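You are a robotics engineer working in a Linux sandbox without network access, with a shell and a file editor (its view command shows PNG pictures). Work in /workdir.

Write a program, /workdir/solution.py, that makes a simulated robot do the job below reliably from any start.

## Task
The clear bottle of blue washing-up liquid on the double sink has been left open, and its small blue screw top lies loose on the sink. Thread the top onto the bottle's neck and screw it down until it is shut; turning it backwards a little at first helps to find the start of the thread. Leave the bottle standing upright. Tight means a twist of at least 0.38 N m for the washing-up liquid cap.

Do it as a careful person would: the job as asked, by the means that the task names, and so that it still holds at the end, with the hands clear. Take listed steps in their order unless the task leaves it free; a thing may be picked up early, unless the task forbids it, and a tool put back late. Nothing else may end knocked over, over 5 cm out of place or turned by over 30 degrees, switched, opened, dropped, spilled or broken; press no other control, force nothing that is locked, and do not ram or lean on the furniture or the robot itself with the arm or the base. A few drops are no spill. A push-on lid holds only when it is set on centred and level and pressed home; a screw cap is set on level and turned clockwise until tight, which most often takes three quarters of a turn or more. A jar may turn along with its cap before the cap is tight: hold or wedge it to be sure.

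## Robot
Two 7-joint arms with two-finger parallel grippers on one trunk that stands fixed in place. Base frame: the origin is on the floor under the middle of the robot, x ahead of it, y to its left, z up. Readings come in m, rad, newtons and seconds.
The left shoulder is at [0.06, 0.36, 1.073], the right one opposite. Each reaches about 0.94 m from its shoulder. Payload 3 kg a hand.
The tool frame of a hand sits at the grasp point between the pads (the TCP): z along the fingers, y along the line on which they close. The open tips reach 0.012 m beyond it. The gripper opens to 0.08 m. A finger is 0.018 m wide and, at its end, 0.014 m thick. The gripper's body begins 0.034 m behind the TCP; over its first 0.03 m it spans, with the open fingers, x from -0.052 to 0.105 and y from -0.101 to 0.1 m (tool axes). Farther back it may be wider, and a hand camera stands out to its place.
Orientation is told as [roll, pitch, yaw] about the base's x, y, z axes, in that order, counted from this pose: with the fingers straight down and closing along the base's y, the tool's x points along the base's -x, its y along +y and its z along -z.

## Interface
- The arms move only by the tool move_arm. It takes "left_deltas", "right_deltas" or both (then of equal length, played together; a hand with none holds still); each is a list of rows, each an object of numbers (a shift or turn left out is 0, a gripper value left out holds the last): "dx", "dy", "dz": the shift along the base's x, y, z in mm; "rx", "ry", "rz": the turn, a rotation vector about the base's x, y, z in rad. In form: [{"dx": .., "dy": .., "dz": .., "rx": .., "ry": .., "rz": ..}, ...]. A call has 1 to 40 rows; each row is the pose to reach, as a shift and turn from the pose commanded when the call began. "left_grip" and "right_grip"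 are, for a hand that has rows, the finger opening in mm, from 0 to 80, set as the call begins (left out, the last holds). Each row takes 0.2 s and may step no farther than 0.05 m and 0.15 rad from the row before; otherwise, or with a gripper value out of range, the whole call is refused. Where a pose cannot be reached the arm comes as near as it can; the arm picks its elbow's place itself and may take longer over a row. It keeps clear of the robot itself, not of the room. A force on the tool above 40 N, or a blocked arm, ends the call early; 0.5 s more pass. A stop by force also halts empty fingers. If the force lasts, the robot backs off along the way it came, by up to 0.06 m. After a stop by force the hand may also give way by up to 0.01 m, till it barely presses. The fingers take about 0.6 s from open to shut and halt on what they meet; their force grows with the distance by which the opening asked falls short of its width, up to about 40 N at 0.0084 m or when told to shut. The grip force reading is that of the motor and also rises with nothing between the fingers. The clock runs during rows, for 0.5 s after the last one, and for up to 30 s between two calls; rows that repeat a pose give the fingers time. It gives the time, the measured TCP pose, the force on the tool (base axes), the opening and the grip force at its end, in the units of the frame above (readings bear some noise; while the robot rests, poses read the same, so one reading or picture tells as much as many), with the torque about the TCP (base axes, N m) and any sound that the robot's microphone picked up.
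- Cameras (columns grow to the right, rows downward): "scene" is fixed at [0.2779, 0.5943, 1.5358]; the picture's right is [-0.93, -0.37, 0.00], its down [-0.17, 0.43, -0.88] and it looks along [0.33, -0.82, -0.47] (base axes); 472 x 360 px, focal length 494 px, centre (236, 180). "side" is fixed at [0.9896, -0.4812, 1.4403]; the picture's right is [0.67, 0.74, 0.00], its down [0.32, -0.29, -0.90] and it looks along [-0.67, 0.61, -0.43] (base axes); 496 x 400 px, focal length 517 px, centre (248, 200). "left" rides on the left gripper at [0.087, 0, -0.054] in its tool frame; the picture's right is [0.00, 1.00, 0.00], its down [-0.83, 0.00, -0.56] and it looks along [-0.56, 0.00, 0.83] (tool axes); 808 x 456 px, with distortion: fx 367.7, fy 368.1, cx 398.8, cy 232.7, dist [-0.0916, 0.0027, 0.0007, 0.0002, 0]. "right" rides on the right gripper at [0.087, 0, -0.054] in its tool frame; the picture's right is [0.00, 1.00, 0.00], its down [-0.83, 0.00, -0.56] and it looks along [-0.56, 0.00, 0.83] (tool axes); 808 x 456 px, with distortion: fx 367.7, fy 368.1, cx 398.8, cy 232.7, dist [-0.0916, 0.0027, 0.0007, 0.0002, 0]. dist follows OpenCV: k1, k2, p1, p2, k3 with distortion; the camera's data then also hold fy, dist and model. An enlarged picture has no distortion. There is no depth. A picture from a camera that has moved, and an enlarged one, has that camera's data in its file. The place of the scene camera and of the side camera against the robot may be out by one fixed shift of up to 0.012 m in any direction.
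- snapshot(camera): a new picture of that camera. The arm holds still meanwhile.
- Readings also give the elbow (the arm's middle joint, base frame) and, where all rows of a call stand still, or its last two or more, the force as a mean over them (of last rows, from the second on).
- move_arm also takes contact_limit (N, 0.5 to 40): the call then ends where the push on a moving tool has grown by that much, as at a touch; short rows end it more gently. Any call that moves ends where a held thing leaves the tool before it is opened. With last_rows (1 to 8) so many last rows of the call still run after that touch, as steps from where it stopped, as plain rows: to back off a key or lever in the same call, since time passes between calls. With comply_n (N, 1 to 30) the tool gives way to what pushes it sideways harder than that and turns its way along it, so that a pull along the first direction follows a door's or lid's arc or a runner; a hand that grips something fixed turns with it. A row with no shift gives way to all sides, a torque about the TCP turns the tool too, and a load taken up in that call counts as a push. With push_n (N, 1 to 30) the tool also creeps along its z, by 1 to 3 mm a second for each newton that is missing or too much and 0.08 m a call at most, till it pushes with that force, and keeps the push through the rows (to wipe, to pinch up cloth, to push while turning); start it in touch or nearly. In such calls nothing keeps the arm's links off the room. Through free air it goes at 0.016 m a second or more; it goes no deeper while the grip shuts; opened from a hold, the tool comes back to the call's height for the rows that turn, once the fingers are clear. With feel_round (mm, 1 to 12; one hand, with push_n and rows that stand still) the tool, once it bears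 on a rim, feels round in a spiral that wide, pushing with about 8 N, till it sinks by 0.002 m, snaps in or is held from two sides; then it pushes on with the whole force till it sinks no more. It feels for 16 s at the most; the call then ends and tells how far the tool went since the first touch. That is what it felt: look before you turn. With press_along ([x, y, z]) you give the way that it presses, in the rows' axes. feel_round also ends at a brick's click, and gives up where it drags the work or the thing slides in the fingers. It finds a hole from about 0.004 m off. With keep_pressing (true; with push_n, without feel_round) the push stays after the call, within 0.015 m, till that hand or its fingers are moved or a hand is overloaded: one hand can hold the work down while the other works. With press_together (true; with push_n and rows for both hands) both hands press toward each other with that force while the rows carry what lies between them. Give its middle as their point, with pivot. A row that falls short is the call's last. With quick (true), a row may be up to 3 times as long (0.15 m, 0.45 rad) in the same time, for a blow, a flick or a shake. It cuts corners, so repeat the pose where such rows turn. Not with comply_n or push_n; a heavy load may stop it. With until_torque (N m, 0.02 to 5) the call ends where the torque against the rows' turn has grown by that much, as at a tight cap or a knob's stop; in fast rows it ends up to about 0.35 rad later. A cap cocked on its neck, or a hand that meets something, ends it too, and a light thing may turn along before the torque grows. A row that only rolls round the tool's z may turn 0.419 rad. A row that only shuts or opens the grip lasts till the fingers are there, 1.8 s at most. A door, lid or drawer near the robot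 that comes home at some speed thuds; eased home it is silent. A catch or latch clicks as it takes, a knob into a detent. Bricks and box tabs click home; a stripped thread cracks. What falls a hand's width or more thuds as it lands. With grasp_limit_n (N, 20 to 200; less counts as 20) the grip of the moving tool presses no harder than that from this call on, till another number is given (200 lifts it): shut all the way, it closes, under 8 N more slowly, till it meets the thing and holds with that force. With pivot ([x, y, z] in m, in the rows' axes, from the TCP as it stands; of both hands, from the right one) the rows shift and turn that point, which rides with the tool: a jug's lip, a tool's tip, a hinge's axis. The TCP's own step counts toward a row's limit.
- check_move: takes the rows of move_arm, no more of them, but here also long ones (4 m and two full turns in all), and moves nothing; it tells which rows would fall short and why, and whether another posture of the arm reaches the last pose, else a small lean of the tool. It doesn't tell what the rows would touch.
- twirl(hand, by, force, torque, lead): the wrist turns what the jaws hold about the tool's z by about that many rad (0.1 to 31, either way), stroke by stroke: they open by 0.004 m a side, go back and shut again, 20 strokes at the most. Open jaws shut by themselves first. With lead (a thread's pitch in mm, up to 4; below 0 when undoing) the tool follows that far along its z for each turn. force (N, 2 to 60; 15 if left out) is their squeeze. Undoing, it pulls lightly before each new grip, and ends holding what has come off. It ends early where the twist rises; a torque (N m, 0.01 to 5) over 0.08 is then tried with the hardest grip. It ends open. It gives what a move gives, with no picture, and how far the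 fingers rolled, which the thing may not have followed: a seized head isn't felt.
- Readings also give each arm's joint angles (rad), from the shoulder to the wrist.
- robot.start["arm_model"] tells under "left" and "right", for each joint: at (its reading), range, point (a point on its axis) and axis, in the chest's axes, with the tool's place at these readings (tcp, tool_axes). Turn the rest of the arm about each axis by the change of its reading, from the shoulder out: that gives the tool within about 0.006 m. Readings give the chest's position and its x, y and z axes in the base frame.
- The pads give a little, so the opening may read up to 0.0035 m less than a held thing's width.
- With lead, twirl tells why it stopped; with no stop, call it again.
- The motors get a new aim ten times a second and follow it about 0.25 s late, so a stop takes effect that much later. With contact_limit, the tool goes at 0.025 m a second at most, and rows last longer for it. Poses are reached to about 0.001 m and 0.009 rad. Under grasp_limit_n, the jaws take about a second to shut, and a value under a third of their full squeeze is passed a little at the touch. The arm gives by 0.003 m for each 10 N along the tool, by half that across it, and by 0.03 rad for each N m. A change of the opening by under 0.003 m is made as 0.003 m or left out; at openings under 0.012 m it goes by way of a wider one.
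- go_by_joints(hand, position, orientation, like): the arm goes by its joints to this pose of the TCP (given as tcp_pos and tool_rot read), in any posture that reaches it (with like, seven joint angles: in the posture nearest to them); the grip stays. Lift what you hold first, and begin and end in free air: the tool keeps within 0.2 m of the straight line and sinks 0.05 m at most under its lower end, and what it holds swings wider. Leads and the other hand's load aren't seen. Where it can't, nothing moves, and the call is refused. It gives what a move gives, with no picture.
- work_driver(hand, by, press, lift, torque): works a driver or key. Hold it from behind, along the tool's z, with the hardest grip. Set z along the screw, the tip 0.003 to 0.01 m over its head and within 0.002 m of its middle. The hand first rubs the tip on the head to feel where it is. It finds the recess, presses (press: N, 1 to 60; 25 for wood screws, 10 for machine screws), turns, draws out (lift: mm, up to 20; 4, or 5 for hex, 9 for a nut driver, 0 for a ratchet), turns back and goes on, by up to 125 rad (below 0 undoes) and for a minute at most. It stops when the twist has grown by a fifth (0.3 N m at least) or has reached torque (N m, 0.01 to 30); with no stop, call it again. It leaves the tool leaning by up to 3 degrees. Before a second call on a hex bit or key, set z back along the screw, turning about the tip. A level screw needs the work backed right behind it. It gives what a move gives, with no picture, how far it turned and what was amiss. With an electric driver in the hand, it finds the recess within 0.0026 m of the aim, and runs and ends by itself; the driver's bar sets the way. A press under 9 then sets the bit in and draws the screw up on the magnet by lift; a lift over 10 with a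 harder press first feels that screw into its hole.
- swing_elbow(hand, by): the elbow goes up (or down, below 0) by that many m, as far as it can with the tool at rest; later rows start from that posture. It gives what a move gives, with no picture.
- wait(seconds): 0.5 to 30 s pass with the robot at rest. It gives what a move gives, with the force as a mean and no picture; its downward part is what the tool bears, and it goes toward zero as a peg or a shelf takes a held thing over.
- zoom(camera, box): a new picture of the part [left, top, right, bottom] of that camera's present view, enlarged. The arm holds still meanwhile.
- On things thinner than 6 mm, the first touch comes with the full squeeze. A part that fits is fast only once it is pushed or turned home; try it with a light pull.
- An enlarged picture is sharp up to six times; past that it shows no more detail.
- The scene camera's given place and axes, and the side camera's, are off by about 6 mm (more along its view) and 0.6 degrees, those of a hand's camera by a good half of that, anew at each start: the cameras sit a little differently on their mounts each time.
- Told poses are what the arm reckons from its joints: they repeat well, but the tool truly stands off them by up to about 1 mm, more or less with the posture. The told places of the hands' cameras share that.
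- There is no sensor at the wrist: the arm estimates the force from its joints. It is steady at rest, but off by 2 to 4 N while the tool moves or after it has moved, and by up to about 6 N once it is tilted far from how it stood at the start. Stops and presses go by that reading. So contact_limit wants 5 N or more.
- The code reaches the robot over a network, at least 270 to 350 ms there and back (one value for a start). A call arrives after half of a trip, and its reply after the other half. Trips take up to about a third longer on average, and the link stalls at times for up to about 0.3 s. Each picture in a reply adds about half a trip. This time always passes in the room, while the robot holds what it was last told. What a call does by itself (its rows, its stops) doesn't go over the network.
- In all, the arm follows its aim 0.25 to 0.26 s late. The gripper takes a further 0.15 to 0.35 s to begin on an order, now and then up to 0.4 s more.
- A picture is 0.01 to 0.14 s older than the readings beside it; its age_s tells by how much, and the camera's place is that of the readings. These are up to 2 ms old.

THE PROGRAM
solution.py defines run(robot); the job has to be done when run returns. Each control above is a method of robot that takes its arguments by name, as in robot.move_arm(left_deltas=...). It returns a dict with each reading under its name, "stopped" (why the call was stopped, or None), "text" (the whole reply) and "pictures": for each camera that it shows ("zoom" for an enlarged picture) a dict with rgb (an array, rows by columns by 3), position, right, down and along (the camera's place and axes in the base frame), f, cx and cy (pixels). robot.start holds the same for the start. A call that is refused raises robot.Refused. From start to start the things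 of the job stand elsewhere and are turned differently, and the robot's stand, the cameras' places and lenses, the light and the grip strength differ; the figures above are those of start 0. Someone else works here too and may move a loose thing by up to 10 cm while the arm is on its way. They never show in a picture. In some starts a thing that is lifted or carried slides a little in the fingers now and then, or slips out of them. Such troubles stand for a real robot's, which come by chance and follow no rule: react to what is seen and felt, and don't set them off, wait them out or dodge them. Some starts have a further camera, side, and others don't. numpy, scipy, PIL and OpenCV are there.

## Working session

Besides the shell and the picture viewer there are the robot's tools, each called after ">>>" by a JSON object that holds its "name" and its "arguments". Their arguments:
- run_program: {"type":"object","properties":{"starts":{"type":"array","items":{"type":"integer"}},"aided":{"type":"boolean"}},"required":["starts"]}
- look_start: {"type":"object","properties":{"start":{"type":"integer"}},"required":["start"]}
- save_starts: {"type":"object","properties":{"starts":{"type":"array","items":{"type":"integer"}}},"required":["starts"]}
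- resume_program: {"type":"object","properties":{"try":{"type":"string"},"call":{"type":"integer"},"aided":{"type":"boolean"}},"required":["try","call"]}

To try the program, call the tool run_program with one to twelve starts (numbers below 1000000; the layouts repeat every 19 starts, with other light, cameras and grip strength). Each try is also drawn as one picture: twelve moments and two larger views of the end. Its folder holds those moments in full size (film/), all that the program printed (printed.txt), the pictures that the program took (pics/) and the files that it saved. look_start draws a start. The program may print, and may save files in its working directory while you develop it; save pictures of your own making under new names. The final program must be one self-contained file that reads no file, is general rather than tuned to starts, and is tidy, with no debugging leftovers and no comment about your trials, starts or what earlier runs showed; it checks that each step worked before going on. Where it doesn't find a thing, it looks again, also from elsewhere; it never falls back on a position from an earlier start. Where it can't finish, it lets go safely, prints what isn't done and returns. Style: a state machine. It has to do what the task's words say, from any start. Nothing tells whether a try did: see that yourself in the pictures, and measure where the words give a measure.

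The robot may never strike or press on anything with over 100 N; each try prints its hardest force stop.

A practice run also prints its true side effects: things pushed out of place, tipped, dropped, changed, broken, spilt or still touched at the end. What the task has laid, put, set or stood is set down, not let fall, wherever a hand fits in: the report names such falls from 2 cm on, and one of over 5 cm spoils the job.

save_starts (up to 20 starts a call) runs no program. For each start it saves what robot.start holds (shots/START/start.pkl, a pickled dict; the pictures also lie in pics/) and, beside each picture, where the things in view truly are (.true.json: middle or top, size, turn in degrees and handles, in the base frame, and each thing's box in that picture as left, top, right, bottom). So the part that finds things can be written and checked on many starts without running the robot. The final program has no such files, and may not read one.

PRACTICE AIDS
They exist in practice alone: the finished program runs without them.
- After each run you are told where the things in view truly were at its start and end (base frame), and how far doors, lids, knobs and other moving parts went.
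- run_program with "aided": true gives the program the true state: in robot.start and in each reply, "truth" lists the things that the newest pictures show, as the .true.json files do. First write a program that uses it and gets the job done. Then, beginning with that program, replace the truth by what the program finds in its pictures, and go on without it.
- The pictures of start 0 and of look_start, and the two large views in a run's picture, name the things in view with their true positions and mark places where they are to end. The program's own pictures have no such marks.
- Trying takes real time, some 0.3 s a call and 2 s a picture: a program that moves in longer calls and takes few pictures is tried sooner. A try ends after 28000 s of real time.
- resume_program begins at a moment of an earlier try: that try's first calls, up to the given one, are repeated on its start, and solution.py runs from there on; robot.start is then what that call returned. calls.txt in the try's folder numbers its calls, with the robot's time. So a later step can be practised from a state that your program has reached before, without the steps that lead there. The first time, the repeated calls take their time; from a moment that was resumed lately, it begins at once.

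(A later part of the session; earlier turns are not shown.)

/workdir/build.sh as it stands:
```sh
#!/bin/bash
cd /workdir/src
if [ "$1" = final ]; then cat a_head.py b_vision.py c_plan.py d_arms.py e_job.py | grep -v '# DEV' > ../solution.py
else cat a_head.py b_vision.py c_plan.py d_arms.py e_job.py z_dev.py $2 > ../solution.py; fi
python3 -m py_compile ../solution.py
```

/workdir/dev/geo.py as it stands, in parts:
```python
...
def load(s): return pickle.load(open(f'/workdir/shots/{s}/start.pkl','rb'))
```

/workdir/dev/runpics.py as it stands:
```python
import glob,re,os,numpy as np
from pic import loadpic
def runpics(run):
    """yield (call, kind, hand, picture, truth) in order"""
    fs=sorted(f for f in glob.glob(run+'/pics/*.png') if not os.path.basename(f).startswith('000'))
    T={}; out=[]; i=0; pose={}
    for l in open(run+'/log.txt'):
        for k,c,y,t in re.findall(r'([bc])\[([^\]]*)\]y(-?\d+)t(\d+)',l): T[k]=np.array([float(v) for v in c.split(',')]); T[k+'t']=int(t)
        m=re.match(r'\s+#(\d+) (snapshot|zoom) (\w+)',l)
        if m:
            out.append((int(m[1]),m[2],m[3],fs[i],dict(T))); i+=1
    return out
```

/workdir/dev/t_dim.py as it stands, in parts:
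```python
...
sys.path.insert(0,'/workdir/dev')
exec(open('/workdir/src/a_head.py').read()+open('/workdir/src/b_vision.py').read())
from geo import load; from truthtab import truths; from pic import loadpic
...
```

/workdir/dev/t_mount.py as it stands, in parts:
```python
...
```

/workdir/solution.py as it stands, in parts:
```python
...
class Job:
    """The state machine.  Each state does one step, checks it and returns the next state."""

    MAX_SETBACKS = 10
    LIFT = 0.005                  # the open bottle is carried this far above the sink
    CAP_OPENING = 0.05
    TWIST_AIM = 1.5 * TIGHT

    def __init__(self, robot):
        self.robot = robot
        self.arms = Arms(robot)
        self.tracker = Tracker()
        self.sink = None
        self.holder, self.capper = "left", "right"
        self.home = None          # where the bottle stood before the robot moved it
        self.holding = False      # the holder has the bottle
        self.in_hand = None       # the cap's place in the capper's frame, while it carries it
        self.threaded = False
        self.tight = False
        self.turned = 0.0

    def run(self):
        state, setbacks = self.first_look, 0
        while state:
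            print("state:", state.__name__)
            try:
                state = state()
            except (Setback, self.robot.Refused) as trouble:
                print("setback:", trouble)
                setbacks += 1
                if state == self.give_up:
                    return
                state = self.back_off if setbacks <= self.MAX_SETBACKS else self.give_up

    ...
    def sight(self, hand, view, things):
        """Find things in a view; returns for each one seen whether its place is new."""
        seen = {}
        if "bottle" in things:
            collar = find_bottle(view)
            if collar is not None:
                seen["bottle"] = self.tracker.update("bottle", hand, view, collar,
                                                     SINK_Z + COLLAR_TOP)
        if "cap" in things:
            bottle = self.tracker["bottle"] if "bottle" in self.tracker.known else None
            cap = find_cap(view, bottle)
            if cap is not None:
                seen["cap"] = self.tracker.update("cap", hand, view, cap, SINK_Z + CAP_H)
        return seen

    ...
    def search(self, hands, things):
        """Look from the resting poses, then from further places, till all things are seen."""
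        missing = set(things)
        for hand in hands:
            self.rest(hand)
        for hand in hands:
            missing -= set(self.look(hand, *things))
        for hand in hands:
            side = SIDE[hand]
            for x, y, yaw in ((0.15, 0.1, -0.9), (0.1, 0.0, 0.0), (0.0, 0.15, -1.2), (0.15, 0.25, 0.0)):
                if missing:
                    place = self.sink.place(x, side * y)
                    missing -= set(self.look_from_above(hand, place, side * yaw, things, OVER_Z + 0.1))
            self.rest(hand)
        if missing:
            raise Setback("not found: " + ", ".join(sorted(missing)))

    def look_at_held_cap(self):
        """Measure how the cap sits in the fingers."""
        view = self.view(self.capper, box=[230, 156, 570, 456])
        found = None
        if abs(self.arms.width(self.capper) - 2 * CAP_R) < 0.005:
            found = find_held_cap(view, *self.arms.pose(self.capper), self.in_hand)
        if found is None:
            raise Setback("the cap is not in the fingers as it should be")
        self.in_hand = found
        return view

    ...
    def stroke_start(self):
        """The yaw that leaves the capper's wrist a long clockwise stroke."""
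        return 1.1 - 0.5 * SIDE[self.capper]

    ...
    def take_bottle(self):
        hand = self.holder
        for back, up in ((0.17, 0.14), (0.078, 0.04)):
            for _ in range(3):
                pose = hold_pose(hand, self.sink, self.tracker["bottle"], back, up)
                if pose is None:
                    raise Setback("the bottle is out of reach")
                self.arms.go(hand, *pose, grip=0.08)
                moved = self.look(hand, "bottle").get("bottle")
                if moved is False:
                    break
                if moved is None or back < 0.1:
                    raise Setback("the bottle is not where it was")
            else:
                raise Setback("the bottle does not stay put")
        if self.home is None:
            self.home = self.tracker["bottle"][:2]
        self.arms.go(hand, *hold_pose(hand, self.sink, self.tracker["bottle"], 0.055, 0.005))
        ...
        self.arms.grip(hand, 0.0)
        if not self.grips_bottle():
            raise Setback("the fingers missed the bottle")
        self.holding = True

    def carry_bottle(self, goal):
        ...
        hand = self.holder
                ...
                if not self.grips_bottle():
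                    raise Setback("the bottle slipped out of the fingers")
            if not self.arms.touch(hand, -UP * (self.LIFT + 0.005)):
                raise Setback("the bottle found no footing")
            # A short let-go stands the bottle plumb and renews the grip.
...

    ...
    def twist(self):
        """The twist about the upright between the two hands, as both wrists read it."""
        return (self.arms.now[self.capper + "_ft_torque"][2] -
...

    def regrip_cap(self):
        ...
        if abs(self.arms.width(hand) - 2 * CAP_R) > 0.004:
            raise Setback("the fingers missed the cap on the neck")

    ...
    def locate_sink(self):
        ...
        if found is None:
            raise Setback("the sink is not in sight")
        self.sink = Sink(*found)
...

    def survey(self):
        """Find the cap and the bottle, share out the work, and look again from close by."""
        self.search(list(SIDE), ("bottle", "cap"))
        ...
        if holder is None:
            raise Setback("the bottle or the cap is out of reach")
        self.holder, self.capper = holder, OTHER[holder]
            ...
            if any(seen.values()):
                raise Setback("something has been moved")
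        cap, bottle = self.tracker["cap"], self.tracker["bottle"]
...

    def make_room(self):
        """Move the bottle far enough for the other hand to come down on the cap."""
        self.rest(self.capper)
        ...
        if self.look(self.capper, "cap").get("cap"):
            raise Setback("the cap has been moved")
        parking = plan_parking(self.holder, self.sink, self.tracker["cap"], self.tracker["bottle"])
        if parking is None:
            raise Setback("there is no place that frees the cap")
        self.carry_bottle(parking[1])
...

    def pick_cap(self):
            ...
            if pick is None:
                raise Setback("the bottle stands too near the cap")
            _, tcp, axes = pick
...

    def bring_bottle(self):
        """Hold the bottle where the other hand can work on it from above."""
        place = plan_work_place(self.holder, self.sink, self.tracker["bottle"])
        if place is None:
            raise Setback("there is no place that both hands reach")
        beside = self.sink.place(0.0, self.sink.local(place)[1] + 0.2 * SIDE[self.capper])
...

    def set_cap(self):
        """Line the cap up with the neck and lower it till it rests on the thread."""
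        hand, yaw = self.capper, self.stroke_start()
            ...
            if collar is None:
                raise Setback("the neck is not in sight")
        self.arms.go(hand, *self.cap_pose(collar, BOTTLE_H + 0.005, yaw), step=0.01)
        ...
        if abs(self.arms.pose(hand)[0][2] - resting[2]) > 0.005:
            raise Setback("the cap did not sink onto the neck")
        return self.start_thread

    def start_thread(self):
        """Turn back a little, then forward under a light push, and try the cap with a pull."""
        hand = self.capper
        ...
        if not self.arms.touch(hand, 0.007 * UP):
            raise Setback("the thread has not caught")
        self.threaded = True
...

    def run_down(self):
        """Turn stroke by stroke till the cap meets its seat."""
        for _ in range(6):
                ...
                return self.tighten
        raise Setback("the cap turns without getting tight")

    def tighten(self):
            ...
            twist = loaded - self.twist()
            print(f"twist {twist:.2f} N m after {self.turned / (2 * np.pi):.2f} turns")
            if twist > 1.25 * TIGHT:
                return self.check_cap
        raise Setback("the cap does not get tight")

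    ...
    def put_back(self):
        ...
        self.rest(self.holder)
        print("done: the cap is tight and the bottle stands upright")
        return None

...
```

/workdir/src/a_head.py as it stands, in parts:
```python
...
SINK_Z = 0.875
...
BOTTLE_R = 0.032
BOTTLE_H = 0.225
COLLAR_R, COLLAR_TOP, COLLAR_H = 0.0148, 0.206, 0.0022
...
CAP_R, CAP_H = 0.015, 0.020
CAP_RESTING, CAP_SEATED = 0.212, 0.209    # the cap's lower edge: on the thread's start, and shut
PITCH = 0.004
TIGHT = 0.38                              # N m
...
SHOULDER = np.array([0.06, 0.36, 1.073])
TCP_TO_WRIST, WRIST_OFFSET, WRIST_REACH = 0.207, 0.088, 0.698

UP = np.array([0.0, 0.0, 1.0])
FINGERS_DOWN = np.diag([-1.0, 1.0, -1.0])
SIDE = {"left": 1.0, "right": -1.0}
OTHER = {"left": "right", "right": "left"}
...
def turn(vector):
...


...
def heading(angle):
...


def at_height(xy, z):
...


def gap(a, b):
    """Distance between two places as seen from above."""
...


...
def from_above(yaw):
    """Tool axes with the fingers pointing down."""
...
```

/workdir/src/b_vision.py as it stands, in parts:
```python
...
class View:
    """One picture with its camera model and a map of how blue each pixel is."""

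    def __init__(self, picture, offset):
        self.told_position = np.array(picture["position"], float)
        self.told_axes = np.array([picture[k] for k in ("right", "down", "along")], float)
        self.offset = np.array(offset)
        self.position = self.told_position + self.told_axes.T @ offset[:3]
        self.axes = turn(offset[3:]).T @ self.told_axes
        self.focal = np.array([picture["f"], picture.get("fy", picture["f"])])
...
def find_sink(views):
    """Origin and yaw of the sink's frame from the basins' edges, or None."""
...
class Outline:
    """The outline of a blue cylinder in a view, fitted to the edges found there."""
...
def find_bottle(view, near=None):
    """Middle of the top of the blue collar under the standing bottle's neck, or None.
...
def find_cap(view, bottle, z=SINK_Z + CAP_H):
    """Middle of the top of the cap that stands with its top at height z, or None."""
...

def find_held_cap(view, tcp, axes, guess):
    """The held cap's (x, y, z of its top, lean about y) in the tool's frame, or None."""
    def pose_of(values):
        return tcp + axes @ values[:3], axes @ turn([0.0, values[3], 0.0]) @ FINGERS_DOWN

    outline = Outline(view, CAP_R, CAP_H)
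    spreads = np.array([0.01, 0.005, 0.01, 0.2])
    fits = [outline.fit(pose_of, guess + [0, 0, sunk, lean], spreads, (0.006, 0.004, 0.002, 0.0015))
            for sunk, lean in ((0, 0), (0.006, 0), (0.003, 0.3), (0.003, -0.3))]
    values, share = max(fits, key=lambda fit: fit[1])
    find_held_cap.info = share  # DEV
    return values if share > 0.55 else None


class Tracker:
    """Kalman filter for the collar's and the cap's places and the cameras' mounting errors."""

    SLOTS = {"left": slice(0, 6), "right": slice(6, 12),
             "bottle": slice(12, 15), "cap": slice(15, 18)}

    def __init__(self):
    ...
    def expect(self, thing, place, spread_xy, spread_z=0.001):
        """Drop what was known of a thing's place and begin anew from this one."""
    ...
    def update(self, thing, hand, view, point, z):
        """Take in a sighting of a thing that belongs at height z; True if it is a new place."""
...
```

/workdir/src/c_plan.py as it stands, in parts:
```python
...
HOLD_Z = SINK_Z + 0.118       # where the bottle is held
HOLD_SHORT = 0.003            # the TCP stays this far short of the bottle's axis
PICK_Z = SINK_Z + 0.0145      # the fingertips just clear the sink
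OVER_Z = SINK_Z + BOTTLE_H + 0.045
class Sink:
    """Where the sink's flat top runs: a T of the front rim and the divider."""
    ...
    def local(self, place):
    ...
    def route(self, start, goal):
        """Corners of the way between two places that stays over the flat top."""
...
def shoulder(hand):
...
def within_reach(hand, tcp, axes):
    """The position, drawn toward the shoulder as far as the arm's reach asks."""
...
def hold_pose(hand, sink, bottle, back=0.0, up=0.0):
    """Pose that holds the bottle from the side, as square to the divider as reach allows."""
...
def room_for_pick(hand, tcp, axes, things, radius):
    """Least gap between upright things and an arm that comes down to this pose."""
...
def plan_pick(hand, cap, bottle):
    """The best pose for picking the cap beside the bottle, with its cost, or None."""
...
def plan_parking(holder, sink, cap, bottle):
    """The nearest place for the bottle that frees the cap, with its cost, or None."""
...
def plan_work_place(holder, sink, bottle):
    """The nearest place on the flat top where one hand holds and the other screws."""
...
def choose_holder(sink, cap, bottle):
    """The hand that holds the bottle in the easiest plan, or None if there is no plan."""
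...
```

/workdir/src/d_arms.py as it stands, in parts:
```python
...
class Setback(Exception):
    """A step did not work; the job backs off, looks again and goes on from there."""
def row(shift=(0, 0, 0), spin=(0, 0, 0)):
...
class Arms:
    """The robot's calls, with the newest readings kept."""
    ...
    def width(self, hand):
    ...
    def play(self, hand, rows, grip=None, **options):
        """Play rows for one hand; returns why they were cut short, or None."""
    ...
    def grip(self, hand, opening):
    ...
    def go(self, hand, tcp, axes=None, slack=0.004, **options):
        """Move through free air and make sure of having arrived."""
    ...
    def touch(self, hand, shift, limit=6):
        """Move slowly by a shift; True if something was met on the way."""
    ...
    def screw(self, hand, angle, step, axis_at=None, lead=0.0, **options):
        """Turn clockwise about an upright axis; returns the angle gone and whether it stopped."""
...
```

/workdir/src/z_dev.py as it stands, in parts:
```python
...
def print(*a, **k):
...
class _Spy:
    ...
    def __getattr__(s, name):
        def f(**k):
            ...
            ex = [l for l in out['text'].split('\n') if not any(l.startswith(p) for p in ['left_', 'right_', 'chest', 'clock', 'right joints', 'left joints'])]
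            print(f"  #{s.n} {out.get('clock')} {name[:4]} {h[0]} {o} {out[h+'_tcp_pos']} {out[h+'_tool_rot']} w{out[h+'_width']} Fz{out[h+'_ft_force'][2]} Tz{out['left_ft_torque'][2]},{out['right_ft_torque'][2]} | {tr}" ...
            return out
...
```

```bash
cd /workdir; python3 - <<'E'
import pickle
exec(open('/workdir/src/a_head.py').read())
np.set_printoptions(precision=1,suppress=True,linewidth=200)
for s in range(0,40,2):
    d=pickle.load(open(f'shots/{s}/start.pkl','rb')); out=[]
    for h in SIDE:
        p=d['pictures'][h]; A=Rotation.from_euler('xyz',d[h+'_tool_rot']).as_matrix()@FINGERS_DOWN
        out.append((np.array(p['position'])-d[h+'_tcp_pos']-A@[0.087,0,-0.054])*1e3); out.append(round(p['f']))
    print(s,*out)
E
python3 dev/t_mount.py runs/011_start4 | cut -c1-80
```

```text
0 [ 0.3  0.  -0.3] 368 [ 1.6  0.6 -1.7] 368
2 [ 0.3 -0.3 -0.3] 368 [-0.6 -0.9 -1.5] 368
4 [ 0.4 -0.4 -0.3] 368 [ 0.2 -1.3 -1.9] 368
6 [ 0.1 -0.  -0.2] 368 [-0.7  1.5 -2.3] 368
8 [ 1.   0.4 -1. ] 368 [ 1.9 -0.1 -2.3] 368
10 [ 0.4 -0.1 -0.4] 368 [ 1.6 -0.2 -1.6] 368
12 [0.9 0.  0.2] 368 [ 1.8  0.8 -2.1] 368
14 [ 0.9  0.4 -0.2] 368 [ 2.3  0.5 -2.3] 368
16 [ 0.6 -0.1 -0.3] 368 [ 1.3 -1.6 -2.2] 368
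18 [ 0.5 -0.2 -0.1] 368 [ 1.  -1.8 -2.3] 368
20 [ 0.9 -0.1 -0.2] 368 [ 1.6 -0.  -1.6] 368
22 [ 0.7 -0.3 -0.1] 368 [ 1.4 -1.5 -2.1] 368
24 [ 0.4  0.4 -0.2] 368 [ 0.2  1.3 -1.7] 368
26 [ 0.2  0.  -0.4] 368 [-1.5 -0.5 -2.2] 368
28 [ 0.5  0.1 -0.1] 368 [-1.   0.9 -1.7] 368
30 [ 0.7 -0.3 -0.1] 368 [ 1.3 -1.8 -2.4] 368
32 [ 0.9 -0.1 -0.4] 368 [ 1.3 -0.9 -1.7] 368
34 [-0.2 -0.5 -0.4] 368 [-1.5  0.  -2.4] 368
36 [ 0.2 -0.4 -0.1] 368 [-0.  -1.6 -1.8] 368
38 [ 0.2 -0.4  0. ] 368 [-1.4 -0.7 -2.5] 368
runs/011_start4
3 snap l yaw-0.6 pitch0.0 base [ 0.3 -0.9 -0.2] tool [-0.8 -0.5  0.2] rot base [
4 snap r yaw0.7 pitch0.0 base [ 0.2 -1.  -2.4] tool [ 0.4 -0.9  2.4] rot base [ 
7 snap l yaw-0.7 pitch-0.0 base [ 0.4 -0.5 -0. ] tool [-0.6 -0.1  0. ] rot base 
8 snap r yaw0.7 pitch-0.0 base [-0.  -1.3 -2.1] tool [ 0.8 -1.   2.1] rot base [
10 snap l yaw-0.9 pitch0.0 base [ 0.  -0.6  0. ] tool [-0.5 -0.3 -0. ] rot base 
14 snap l yaw-1.2 pitch0.0 base [ 0.5 -0.6 -0.4] tool [-0.7  0.2  0.4] rot base 
16 snap l yaw0.1 pitch-0.0 base [ 0.2 -0.2 -0.1] tool [-0.2 -0.2  0.1] rot base 
19 snap r yaw0.7 pitch1.6 base [-0.4 -1.  -2.1] tool [-2.1 -0.4 -1. ] rot base [
21 snap r yaw0.9 pitch1.6 base [-0.  -1.2 -2.1] tool [-2.1 -0.  -1.2] rot base [
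25 snap l yaw-0.6 pitch-0.0 base [ 0.4 -0.9 -0.3] tool [-0.9 -0.5  0.3] rot base
33 snap l yaw0.0 pitch0.0 base [ 0.3 -0.2 -0.2] tool [-0.3 -0.2  0.2] rot base [
35 snap l yaw0.0 pitch0.0 base [ 0.4 -0.3 -0.7] tool [-0.4 -0.3  0.7] rot base [
37 snap l yaw-0.0 pitch-0.0 base [ 0.6 -0.5 -0.2] tool [-0.6 -0.5  0.2] rot base
43 zoom l yaw0.0 pitch-0.0 base [ 0.3 -0.5 -0.5] tool [-0.3 -0.5  0.5] rot base 
46 zoom l yaw0.6 pitch-0.0 base [ 0.5  0.1 -0.2] tool [-0.4 -0.2  0.2] rot base 
48 zoom l yaw0.6 pitch-0.0 base [ 0.4 -0.  -0. ] tool [-0.3 -0.3  0. ] rot base 
71 zoom l yaw-0.0 pitch0.0 base [ 0.4 -0.4 -0.5] tool [-0.4 -0.4  0.5] rot base 
82 snap r yaw-2.6 pitch1.6 base [-0.1 -0.8 -1.7] tool [-1.7 -0.1 -0.8] rot base 
```

```bash
cd /workdir; python3 - <<'E'
p='src/a_head.py'; s=open(p).read()
s=s.replace("TCP_TO_WRIST, WRIST_OFFSET, WRIST_REACH = 0.207, 0.088, 0.698\n","TCP_TO_WRIST, WRIST_OFFSET, WRIST_REACH = 0.207, 0.088, 0.698\nCAMERA_MOUNT = np.array([0.087, 0.0, -0.054])\n")
open(p,'w').write(s)
p='src/b_vision.py'; s=open(p).read()
s=s.replace('''    """One picture with its camera model and a map of how blue each pixel is."""

    def __init__(self, picture, offset):
        self.told_position = np.array(picture["position"], float)
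        self.told_axes = np.array([picture[k] for k in ("right", "down", "along")], float)
        self.offset = np.array(offset)
        self.position = self.told_position + self.told_axes.T @ offset[:3]
''','''    """One picture of a hand's camera, with its model and maps of how blue each pixel is."""

    def __init__(self, picture, tool_pose, offset):
        self.told_axes = np.array([picture[k] for k in ("right", "down", "along")], float)
        self.offset = np.array(offset)
        self.position = tool_pose[0] + tool_pose[1] @ CAMERA_MOUNT + self.told_axes.T @ offset[:3]
''')
a=s.index("def find_held_cap"); b=s.index("class Tracker")
s=s[:a]+'''def find_held_cap(view, tcp, axes, guess):
    """The held cap's (x, y, z of its top, lean about y) in the tool's frame, or None."""
    def pose_of(values):
        return tcp + axes @ values[:3], axes @ turn([0.0, values[3], 0.0]) @ FINGERS_DOWN

    def fit(sunk, lean, lean_spread):
        return outline.fit(pose_of, guess + [0, 0, sunk, lean], np.array([0.01, 0.005, 0.01, lean_spread]),
                           (0.006, 0.004, 0.002, 0.0015))

    outline = Outline(view, CAP_R, CAP_H)
    values, share = max((fit(sunk, 0, 0.004) for sunk in (0, 0.006)), key=lambda found: found[1])
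    for lean in (0, 0.3, -0.3):
        leaning = fit(0.003, lean, 0.2)
        if leaning[1] > share + 0.1:
            values, share = leaning
    find_held_cap.info = share  # DEV
    return values if share > 0.55 else None


'''+s[b:]
open(p,'w').write(s)
E
cat > src/e_job.py <<'E'
# ---------------------------------------------------------------------- job

class Job:
    """The state machine.  Each state does one step, checks it and returns the next state."""

    MAX_SETBACKS = 12
    LIFT = 0.005                  # the bottle is carried this far above the sink
    CAP_OPENING = 0.05
    STROKE = 2.2                  # rad
    TWIST_AIM = 1.5 * TIGHT
    FINGER_BOX = [130, 156, 670, 456]

    def __init__(self, robot):
        self.robot = robot
        self.arms = Arms(robot)
        self.tracker = Tracker()
        self.sink = None
        self.holder, self.capper = "left", "right"
        self.home = None          # where the bottle stood before the robot moved it
        self.holding = False      # the holder has the bottle
        self.in_hand = None       # the cap's place in the capper's frame, while it carries it
        self.turned = None        # how far the cap has been screwed on, once its thread has caught
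        self.tight = False

    def run(self):
        state, setbacks = self.locate_sink, 0
        while state:
            print("state:", state.__name__)
            try:
                state = state()
            except (Setback, self.robot.Refused) as trouble:
                print("setback:", trouble)
                setbacks += 1
                state = self.back_off if setbacks <= self.MAX_SETBACKS else self.give_up

    # -- looking

    def view(self, hand, box=None):
        if box:
            picture = self.robot.zoom(camera=hand, box=box)["pictures"]["zoom"]
        else:
            picture = self.robot.snapshot(camera=hand)["pictures"][hand]
        return View(picture, self.arms.pose(hand), self.tracker[hand])

    def sight(self, hand, view, things):
        """Find things in a view; returns for each one seen whether its place is new."""
        seen = {}
        if "bottle" in things:
            collar = find_bottle(view)
            if collar is not None:
                seen["bottle"] = self.tracker.update("bottle", hand, view, collar,
                                                     SINK_Z + COLLAR_TOP)
        if "cap" in things:
            bottle = self.tracker["bottle"] if "bottle" in self.tracker.known else None
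            cap = find_cap(view, bottle)
            if cap is not None:
                seen["cap"] = self.tracker.update("cap", hand, view, cap, SINK_Z + CAP_H)
        return seen

    def look(self, hand, *things):
        return self.sight(hand, self.view(hand), things)

    def rest(self, hand):
        tcp = shoulder(hand) + (0.42, 0.0, 0.19)
        if np.linalg.norm(self.arms.pose(hand)[0] - tcp) > 0.01:
            self.arms.go(hand, tcp, from_above(-0.65 * SIDE[hand]), slack=0.03)

    def look_from_above(self, hand, place, yaw, things, z=OVER_Z + 0.03):
        axes = from_above(yaw)
        tcp = at_height(place[:2] - 0.06 * heading(yaw), z)
        self.arms.go(hand, within_reach(hand, tcp, axes), axes, slack=0.1)
        return self.look(hand, *things)

    def search(self, hands, things):
        """Look from the resting poses, then from further places; returns what was not seen."""
        missing = set(things)
        for hand in hands:
            self.rest(hand)
        for hand in hands:
            missing -= set(self.look(hand, *things))
        for hand in hands:
            side = SIDE[hand]
            for x, y, yaw in ((0.15, 0.1, -0.9), (0.1, 0.0, 0.0), (0.0, 0.15, -1.2), (0.15, 0.25, 0.0)):
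                if missing:
                    place = self.sink.place(x, side * y)
                    missing -= set(self.look_from_above(hand, place, side * yaw, things, OVER_Z + 0.1))
            self.rest(hand)
        return missing

    def look_at_held_cap(self):
        """Measure how the cap sits in the fingers."""
        if not self.grips_cap():
            raise Setback("the cap has slipped out of the fingers")
        view = self.view(self.capper, self.FINGER_BOX)
        found = find_held_cap(view, *self.arms.pose(self.capper), self.in_hand)
        if found is None:
            raise Setback("the cap cannot be made out between the fingers")
        self.in_hand = found
        return view

    # -- handling the bottle

    def grips_bottle(self):
        return abs(self.arms.width(self.holder) - 2 * BOTTLE_R) < 0.006

    def held_bottle_place(self):
        tcp, axes = self.arms.pose(self.holder)
        return (tcp + HOLD_SHORT * axes[:, 2])[:2]

    def shut_on_bottle(self):
        self.arms.grip(self.holder, 0.0)
        self.holding = self.grips_bottle()
        if not self.holding:
            raise Setback("the fingers missed the bottle")

    def take_bottle(self):
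        """Come up to the bottle in stages, with a look at each, and grip it."""
        hand = self.holder
        for back, up in ((0.17, 0.14), (0.078, 0.04)):
            pose = hold_pose(hand, self.sink, self.tracker["bottle"], back, up)
            if pose is None:
                raise Setback("the bottle is out of reach")
            self.arms.go(hand, *pose, grip=0.08)
            if self.look(hand, "bottle").get("bottle") is not False:
                raise Setback("the bottle is not where it was")
        if self.home is None:
            self.home = self.tracker["bottle"][:2]
        self.arms.go(hand, *hold_pose(hand, self.sink, self.tracker["bottle"], 0.055, 0.005))
        self.arms.go(hand, *hold_pose(hand, self.sink, self.tracker["bottle"]), step=0.02)
        self.shut_on_bottle()

    def stand_bottle(self):
        """Lower the held bottle onto the sink and loosen the fingers, which stands it plumb."""
        hand = self.holder
        if not self.arms.touch(hand, (HOLD_Z - 0.006 - self.arms.pose(hand)[0][2]) * UP):
            raise Setback("the bottle found no footing")
        self.arms.grip(hand, 0.072)
        self.holding = False

    def carry_bottle(self, goal):
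        """Carry the bottle low over the flat top and stand it down between the fingers."""
        hand = self.holder
        here = self.held_bottle_place()
        self.arms.go(hand, at_height(self.arms.pose(hand)[0], HOLD_Z + self.LIFT), step=0.004)
        for corner in self.sink.route(here, goal)[1:]:
            pose = hold_pose(hand, self.sink, corner, up=self.LIFT)
            if pose is None:
                raise Setback("the bottle's way is out of reach")
            self.arms.go(hand, *pose, step=0.018)
            if not self.grips_bottle():
                raise Setback("the bottle slipped out of the fingers")
        self.stand_bottle()
        self.tracker.expect("bottle", at_height(self.held_bottle_place(), SINK_Z + COLLAR_TOP), 0.004)

    def shift_bottle(self, goal):
        """Move the held bottle to a new place and hold it there."""
        if gap(self.held_bottle_place(), goal) > 0.012:
            self.carry_bottle(goal)
            self.arms.go(self.holder, at_height(self.arms.pose(self.holder)[0], HOLD_Z))
            self.shut_on_bottle()

    def leave_bottle(self):
        hand = self.holder
        self.arms.grip(hand, 0.08)
        self.holding = False
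        tcp, axes = self.arms.pose(hand)
        if tcp[2] < HOLD_Z + 0.1:
            self.arms.go(hand, tcp - 0.07 * axes[:, 2], step=0.025, slack=0.02)
            self.arms.go(hand, at_height(tcp - 0.17 * axes[:, 2], HOLD_Z + 0.14), slack=0.05)

    # -- handling the cap

    def grips_cap(self):
        return abs(self.arms.width(self.capper) - 2 * CAP_R) < 0.004

    def cap_pose(self, top, yaw):
        """The capper's pose that holds the cap level with the middle of its top at this point."""
        axes = from_above(yaw) @ turn([0.0, -self.in_hand[3], 0.0])
        return top - axes @ self.in_hand[:3], axes

    def cap_top(self):
        tcp, axes = self.arms.pose(self.capper)
        return tcp + axes @ self.in_hand[:3]

    def stroke_start(self):
        """The yaw that leaves the capper's wrist a long clockwise stroke."""
        return 1.1 - 0.5 * SIDE[self.capper]

    def raise_capper(self):
        tcp, axes = self.arms.pose(self.capper)
        if tcp[2] < OVER_Z - 0.005:
            self.arms.go(self.capper, tcp + min(0.05, OVER_Z - tcp[2]) * UP, step=0.02, slack=0.01)
        if tcp[2] < OVER_Z - 0.055:
            above = within_reach(self.capper, at_height(tcp, OVER_Z), axes)
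            self.arms.go(self.capper, above, slack=0.02)

    def twist(self):
        """The twist about the upright between the two hands, as both wrists read it."""
        return (self.arms.now[self.capper + "_ft_torque"][2] -
                self.arms.now[self.holder + "_ft_torque"][2]) / 2

    def let_go_cap(self):
        """Open the fingers; the drop of the reading is the twist that the cap truly bore."""
        loaded = self.twist()
        self.arms.grip(self.capper, self.CAP_OPENING)
        self.in_hand = None
        return loaded - self.twist()

    def take_threaded_cap(self, yaw):
        """Turn the open fingers to this yaw and grip the cap on the neck."""
        grip_at = at_height(self.tracker["bottle"], SINK_Z + CAP_SEATED + 0.016)
        if gap(self.arms.pose(self.capper)[0], grip_at) > 0.008:
            self.arms.go(self.capper, at_height(grip_at, OVER_Z), from_above(yaw), grip=self.CAP_OPENING)
        self.arms.go(self.capper, grip_at, from_above(yaw))
        self.arms.grip(self.capper, 0.0)
        if not self.grips_cap():
            raise Setback("the fingers missed the cap on the neck")

    # -- states

    def locate_sink(self):
        """Find the sink from where the hands are and from their resting poses."""
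        views = [self.view(hand) for hand in SIDE]
        for hand in SIDE:
            self.rest(hand)
        found = find_sink(views + [self.view(hand) for hand in SIDE])
        if found is None:
            raise Setback("the sink is not in sight")
        self.sink = Sink(*found)
        return self.survey

    def survey(self):
        """Find the cap and the bottle, share out the work, and look again from close by."""
        missing = self.search(list(SIDE), ("bottle", "cap"))
        if missing:
            raise Setback("not found: " + ", ".join(sorted(missing)))
        holder = choose_holder(self.sink, self.tracker["cap"], self.tracker["bottle"])
        if holder is None:
            raise Setback("the bottle or the cap is out of reach")
        self.holder, self.capper = holder, OTHER[holder]
        middle = (self.tracker["cap"] + self.tracker["bottle"]) / 2
        for yaw in (-1.2, 0.1):
            seen = self.look_from_above(self.capper, middle, SIDE[self.capper] * yaw, ("bottle", "cap"))
            if any(seen.values()):
                raise Setback("something has been moved")
        cap, bottle = self.tracker["cap"], self.tracker["bottle"]
        pick = plan_pick(self.capper, cap, bottle)
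        parking = plan_parking(self.holder, self.sink, cap, bottle)
        if pick and (parking is None or pick[0] < parking[0]):
            return self.pick_cap
        return self.make_room

    def make_room(self):
        """Move the bottle far enough for the other hand to come down on the cap."""
        self.rest(self.capper)
        self.take_bottle()
        if self.look(self.capper, "cap").get("cap"):
            raise Setback("the cap has been moved")
        parking = plan_parking(self.holder, self.sink, self.tracker["cap"], self.tracker["bottle"])
        if parking is None:
            raise Setback("there is no place that frees the cap")
        self.shift_bottle(parking[1])
        pick = plan_pick(self.capper, self.tracker["cap"], self.tracker["bottle"])
        tcp, axes = self.arms.pose(self.holder)
        body = np.array([tcp + axes @ (0, y, z) for y in (-0.1, -0.05, 0, 0.05, 0.1)
                         for z in (-0.034, -0.12, -0.2)])
        if pick is None or room_for_pick(self.capper, *pick[1:], body, 0.0) < 0.04:
            self.leave_bottle()
            self.rest(self.holder)
        return self.pick_cap

    def pick_cap(self):
        """Come down on the cap in stages, with a look at each, grip it and lift it."""
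        hand = self.capper
        for z in (OVER_Z, PICK_Z + 0.12, PICK_Z + 0.045):
            pick = plan_pick(hand, self.tracker["cap"], self.tracker["bottle"])
            if pick is None:
                raise Setback("the bottle stands too near the cap")
            _, tcp, axes = pick
            self.arms.go(hand, within_reach(hand, at_height(tcp, z), axes), axes, grip=self.CAP_OPENING)
            seen = self.look(hand, "bottle", "cap") if z == OVER_Z else self.look(hand, "cap")
            if any(seen.values()) or ("cap" not in seen and z < OVER_Z):
                raise Setback("something has been moved")
        tcp = at_height(self.tracker["cap"], tcp[2])
        self.arms.go(hand, tcp + 0.008 * UP, axes, step=0.02)
        self.arms.touch(hand, tcp - self.arms.pose(hand)[0], limit=8)
        self.arms.grip(hand, 0.0)
        if not self.grips_cap():
            raise Setback("the fingers missed the cap")
        tcp, axes = self.arms.pose(hand)
        top = (at_height(self.tracker["cap"], SINK_Z + CAP_H) - tcp) @ axes
        self.in_hand = np.array([top[0], 0.0, top[2], np.arcsin(axes[2, 0])])
        self.raise_capper()
        if not self.grips_cap():
            raise Setback("the cap has slipped out of the fingers")
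        return self.bring_bottle

    def bring_bottle(self):
        """Hold the bottle where the other hand can work on it from above."""
        place = plan_work_place(self.holder, self.sink, self.tracker["bottle"])
        if place is None:
            raise Setback("there is no place that both hands reach")
        beside = self.sink.place(0.0, self.sink.local(place)[1] + 0.2 * SIDE[self.capper])
        self.arms.go(self.capper, at_height(beside, OVER_Z), from_above(self.stroke_start()), slack=0.02)
        self.look_at_held_cap()
        if not self.holding:
            self.take_bottle()
        self.shift_bottle(plan_work_place(self.holder, self.sink, self.tracker["bottle"]))
        return self.set_cap

    def set_cap(self):
        """Line the cap up with the neck and lower it till it rests on the thread."""
        hand, yaw = self.capper, self.stroke_start()
        collar = at_height(self.held_bottle_place(), SINK_Z + COLLAR_TOP)

        def over_neck(edge):
            return self.cap_pose(collar + (edge + CAP_H - COLLAR_TOP) * UP, yaw)

        for clearance in (0.035, 0.02):
            self.arms.go(hand, *over_neck(BOTTLE_H + clearance))
            # Cap and collar come from one picture, so the camera's own error drops out.
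            collar = find_bottle(self.look_at_held_cap(), near=collar)
            print("     collar", collar)  # DEV
            if collar is None:
                raise Setback("the neck is not in sight")
        self.arms.go(hand, *over_neck(BOTTLE_H + 0.005), step=0.01)
        resting, _ = over_neck(CAP_RESTING)
        self.arms.touch(hand, resting - 0.006 * UP - self.arms.pose(hand)[0])
        if self.arms.pose(hand)[0][2] > resting[2] + 0.005:
            self.arms.play(hand, [row(), row()], push_n=6, feel_round=5)
        print("SUNK", np.round((self.arms.pose(hand)[0] - resting) @ self.arms.pose(hand)[1] * 1e3, 1))  # DEV
        if abs(self.arms.pose(hand)[0][2] - resting[2]) > 0.005 or not self.grips_cap():
            raise Setback("the cap did not sink onto the neck")
        return self.start_thread

    def start_thread(self):
        """Turn back a little, then forward under a light push, and try the cap with a pull."""
        hand = self.capper
        self.arms.screw(hand, -0.25, 0.04, self.cap_top(), push_n=5, until_torque=0.15)
        angle, _ = self.arms.screw(hand, self.STROKE, 0.12, self.cap_top(), push_n=5, until_torque=0.3)
        if not self.arms.touch(hand, 0.016 * UP):
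            raise Setback("the thread has not caught")
        self.turned = angle
        self.tracker.expect("bottle", at_height(self.cap_top(), SINK_Z + COLLAR_TOP), 0.002)
        self.let_go_cap()
        return self.run_down

    def run_down(self):
        """Turn stroke by stroke till the cap meets its seat."""
        for _ in range(6):
            self.take_threaded_cap(self.stroke_start())
            angle, _ = self.arms.screw(self.capper, self.STROKE, 0.1, lead=PITCH, until_torque=0.25)
            self.turned += angle
            twist = self.let_go_cap()
            print("     stroke", angle, twist)  # DEV
            if twist > 0.15:
                # A cap that binds within half a turn sits cocked on the thread.
                return self.tighten if self.turned > np.pi else self.unscrew
        raise Setback("the cap turns without getting tight")

    def tighten(self):
        """Twist in small steps till the cap bears well over the twist that is asked for."""
        for _ in range(4):
            self.take_threaded_cap(self.stroke_start())
            slack = self.twist()
            for _ in range(16):
                short = self.TWIST_AIM - (self.twist() - slack)
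                if short < 0.02:
                    break
                self.turned += self.arms.screw(self.capper, np.clip(0.25 * short, 0.03, 0.1), 0.05)[0]
            twist = self.let_go_cap()
            print(f"twist {twist:.2f} N m after {self.turned / (2 * np.pi):.2f} turns")
            if twist > 1.25 * TIGHT:
                return self.check_cap
        raise Setback("the cap does not get tight")

    def check_cap(self):
        """See that the tight cap sits at the height of a shut one."""
        self.raise_capper()
        seated = SINK_Z + CAP_SEATED + CAP_H
        top = find_cap(self.view(self.capper, self.FINGER_BOX), None, seated)
        print("cap at", top, self.tracker["bottle"])  # DEV
        if top is None:
            raise Setback("the cap cannot be made out on the neck")
        if top[2] > seated + 0.005:
            return self.unscrew
        self.tight = True
        return self.put_back

    def unscrew(self):
        """Take a cocked cap off again."""
        self.take_threaded_cap(0.0)
        self.arms.now = self.robot.twirl(hand=self.capper, by=-(self.turned + 2.0), force=40,
                                         lead=-1000 * PITCH)
        self.arms.grip(self.capper, 0.0)
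        if not self.grips_cap() or self.arms.touch(self.capper, 0.02 * UP, limit=8):
            raise Setback("the cocked cap does not come off")
        self.turned, self.in_hand = None, np.array([0.0, 0.0, -0.005, 0.0])
        raise Setback("the cap sat cocked on the thread")

    def put_back(self):
        """Stand the shut bottle where it was, and see that it stands with the hands clear."""
        self.rest(self.capper)
        if self.holding and gap(self.held_bottle_place(), self.home) > 0.012:
            self.carry_bottle(self.home)
        self.leave_bottle()
        top = find_cap(self.view(self.holder), None, SINK_Z + CAP_SEATED + CAP_H)
        print("cap at", top, self.tracker["bottle"])  # DEV
        self.rest(self.holder)
        print("done: the cap is tight and the bottle stands upright")
        return None

    def back_off(self):
        """Get the hands out of the way and choose the state to go on from."""
        if self.sink is None:
            return self.locate_sink
        if self.in_hand is not None and not self.grips_cap():
            self.in_hand = None
        if self.in_hand is None:
            self.arms.grip(self.capper, self.CAP_OPENING)
        self.raise_capper()
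        self.holding = self.holding and self.grips_bottle()
        if self.tight:
            return self.put_back
        if self.holding and self.turned is not None:
            return self.run_down
        if self.holding and self.in_hand is not None:
            return self.bring_bottle
        self.leave_bottle()
        if self.in_hand is None:
            return self.survey
        if self.search([self.holder], ["bottle"]):
            raise Setback("not found: bottle")
        return self.bring_bottle

    def give_up(self):
        return None


def run(robot):
    Job(robot).run()
E
sed -i 's/self.MAX_SETBACKS else self.give_up/self.MAX_SETBACKS else self.give_up/; s/MAX_SETBACKS = 12/MAX_SETBACKS = 3/' src/e_job.py; ./build.sh
```

```text
(no output)
```

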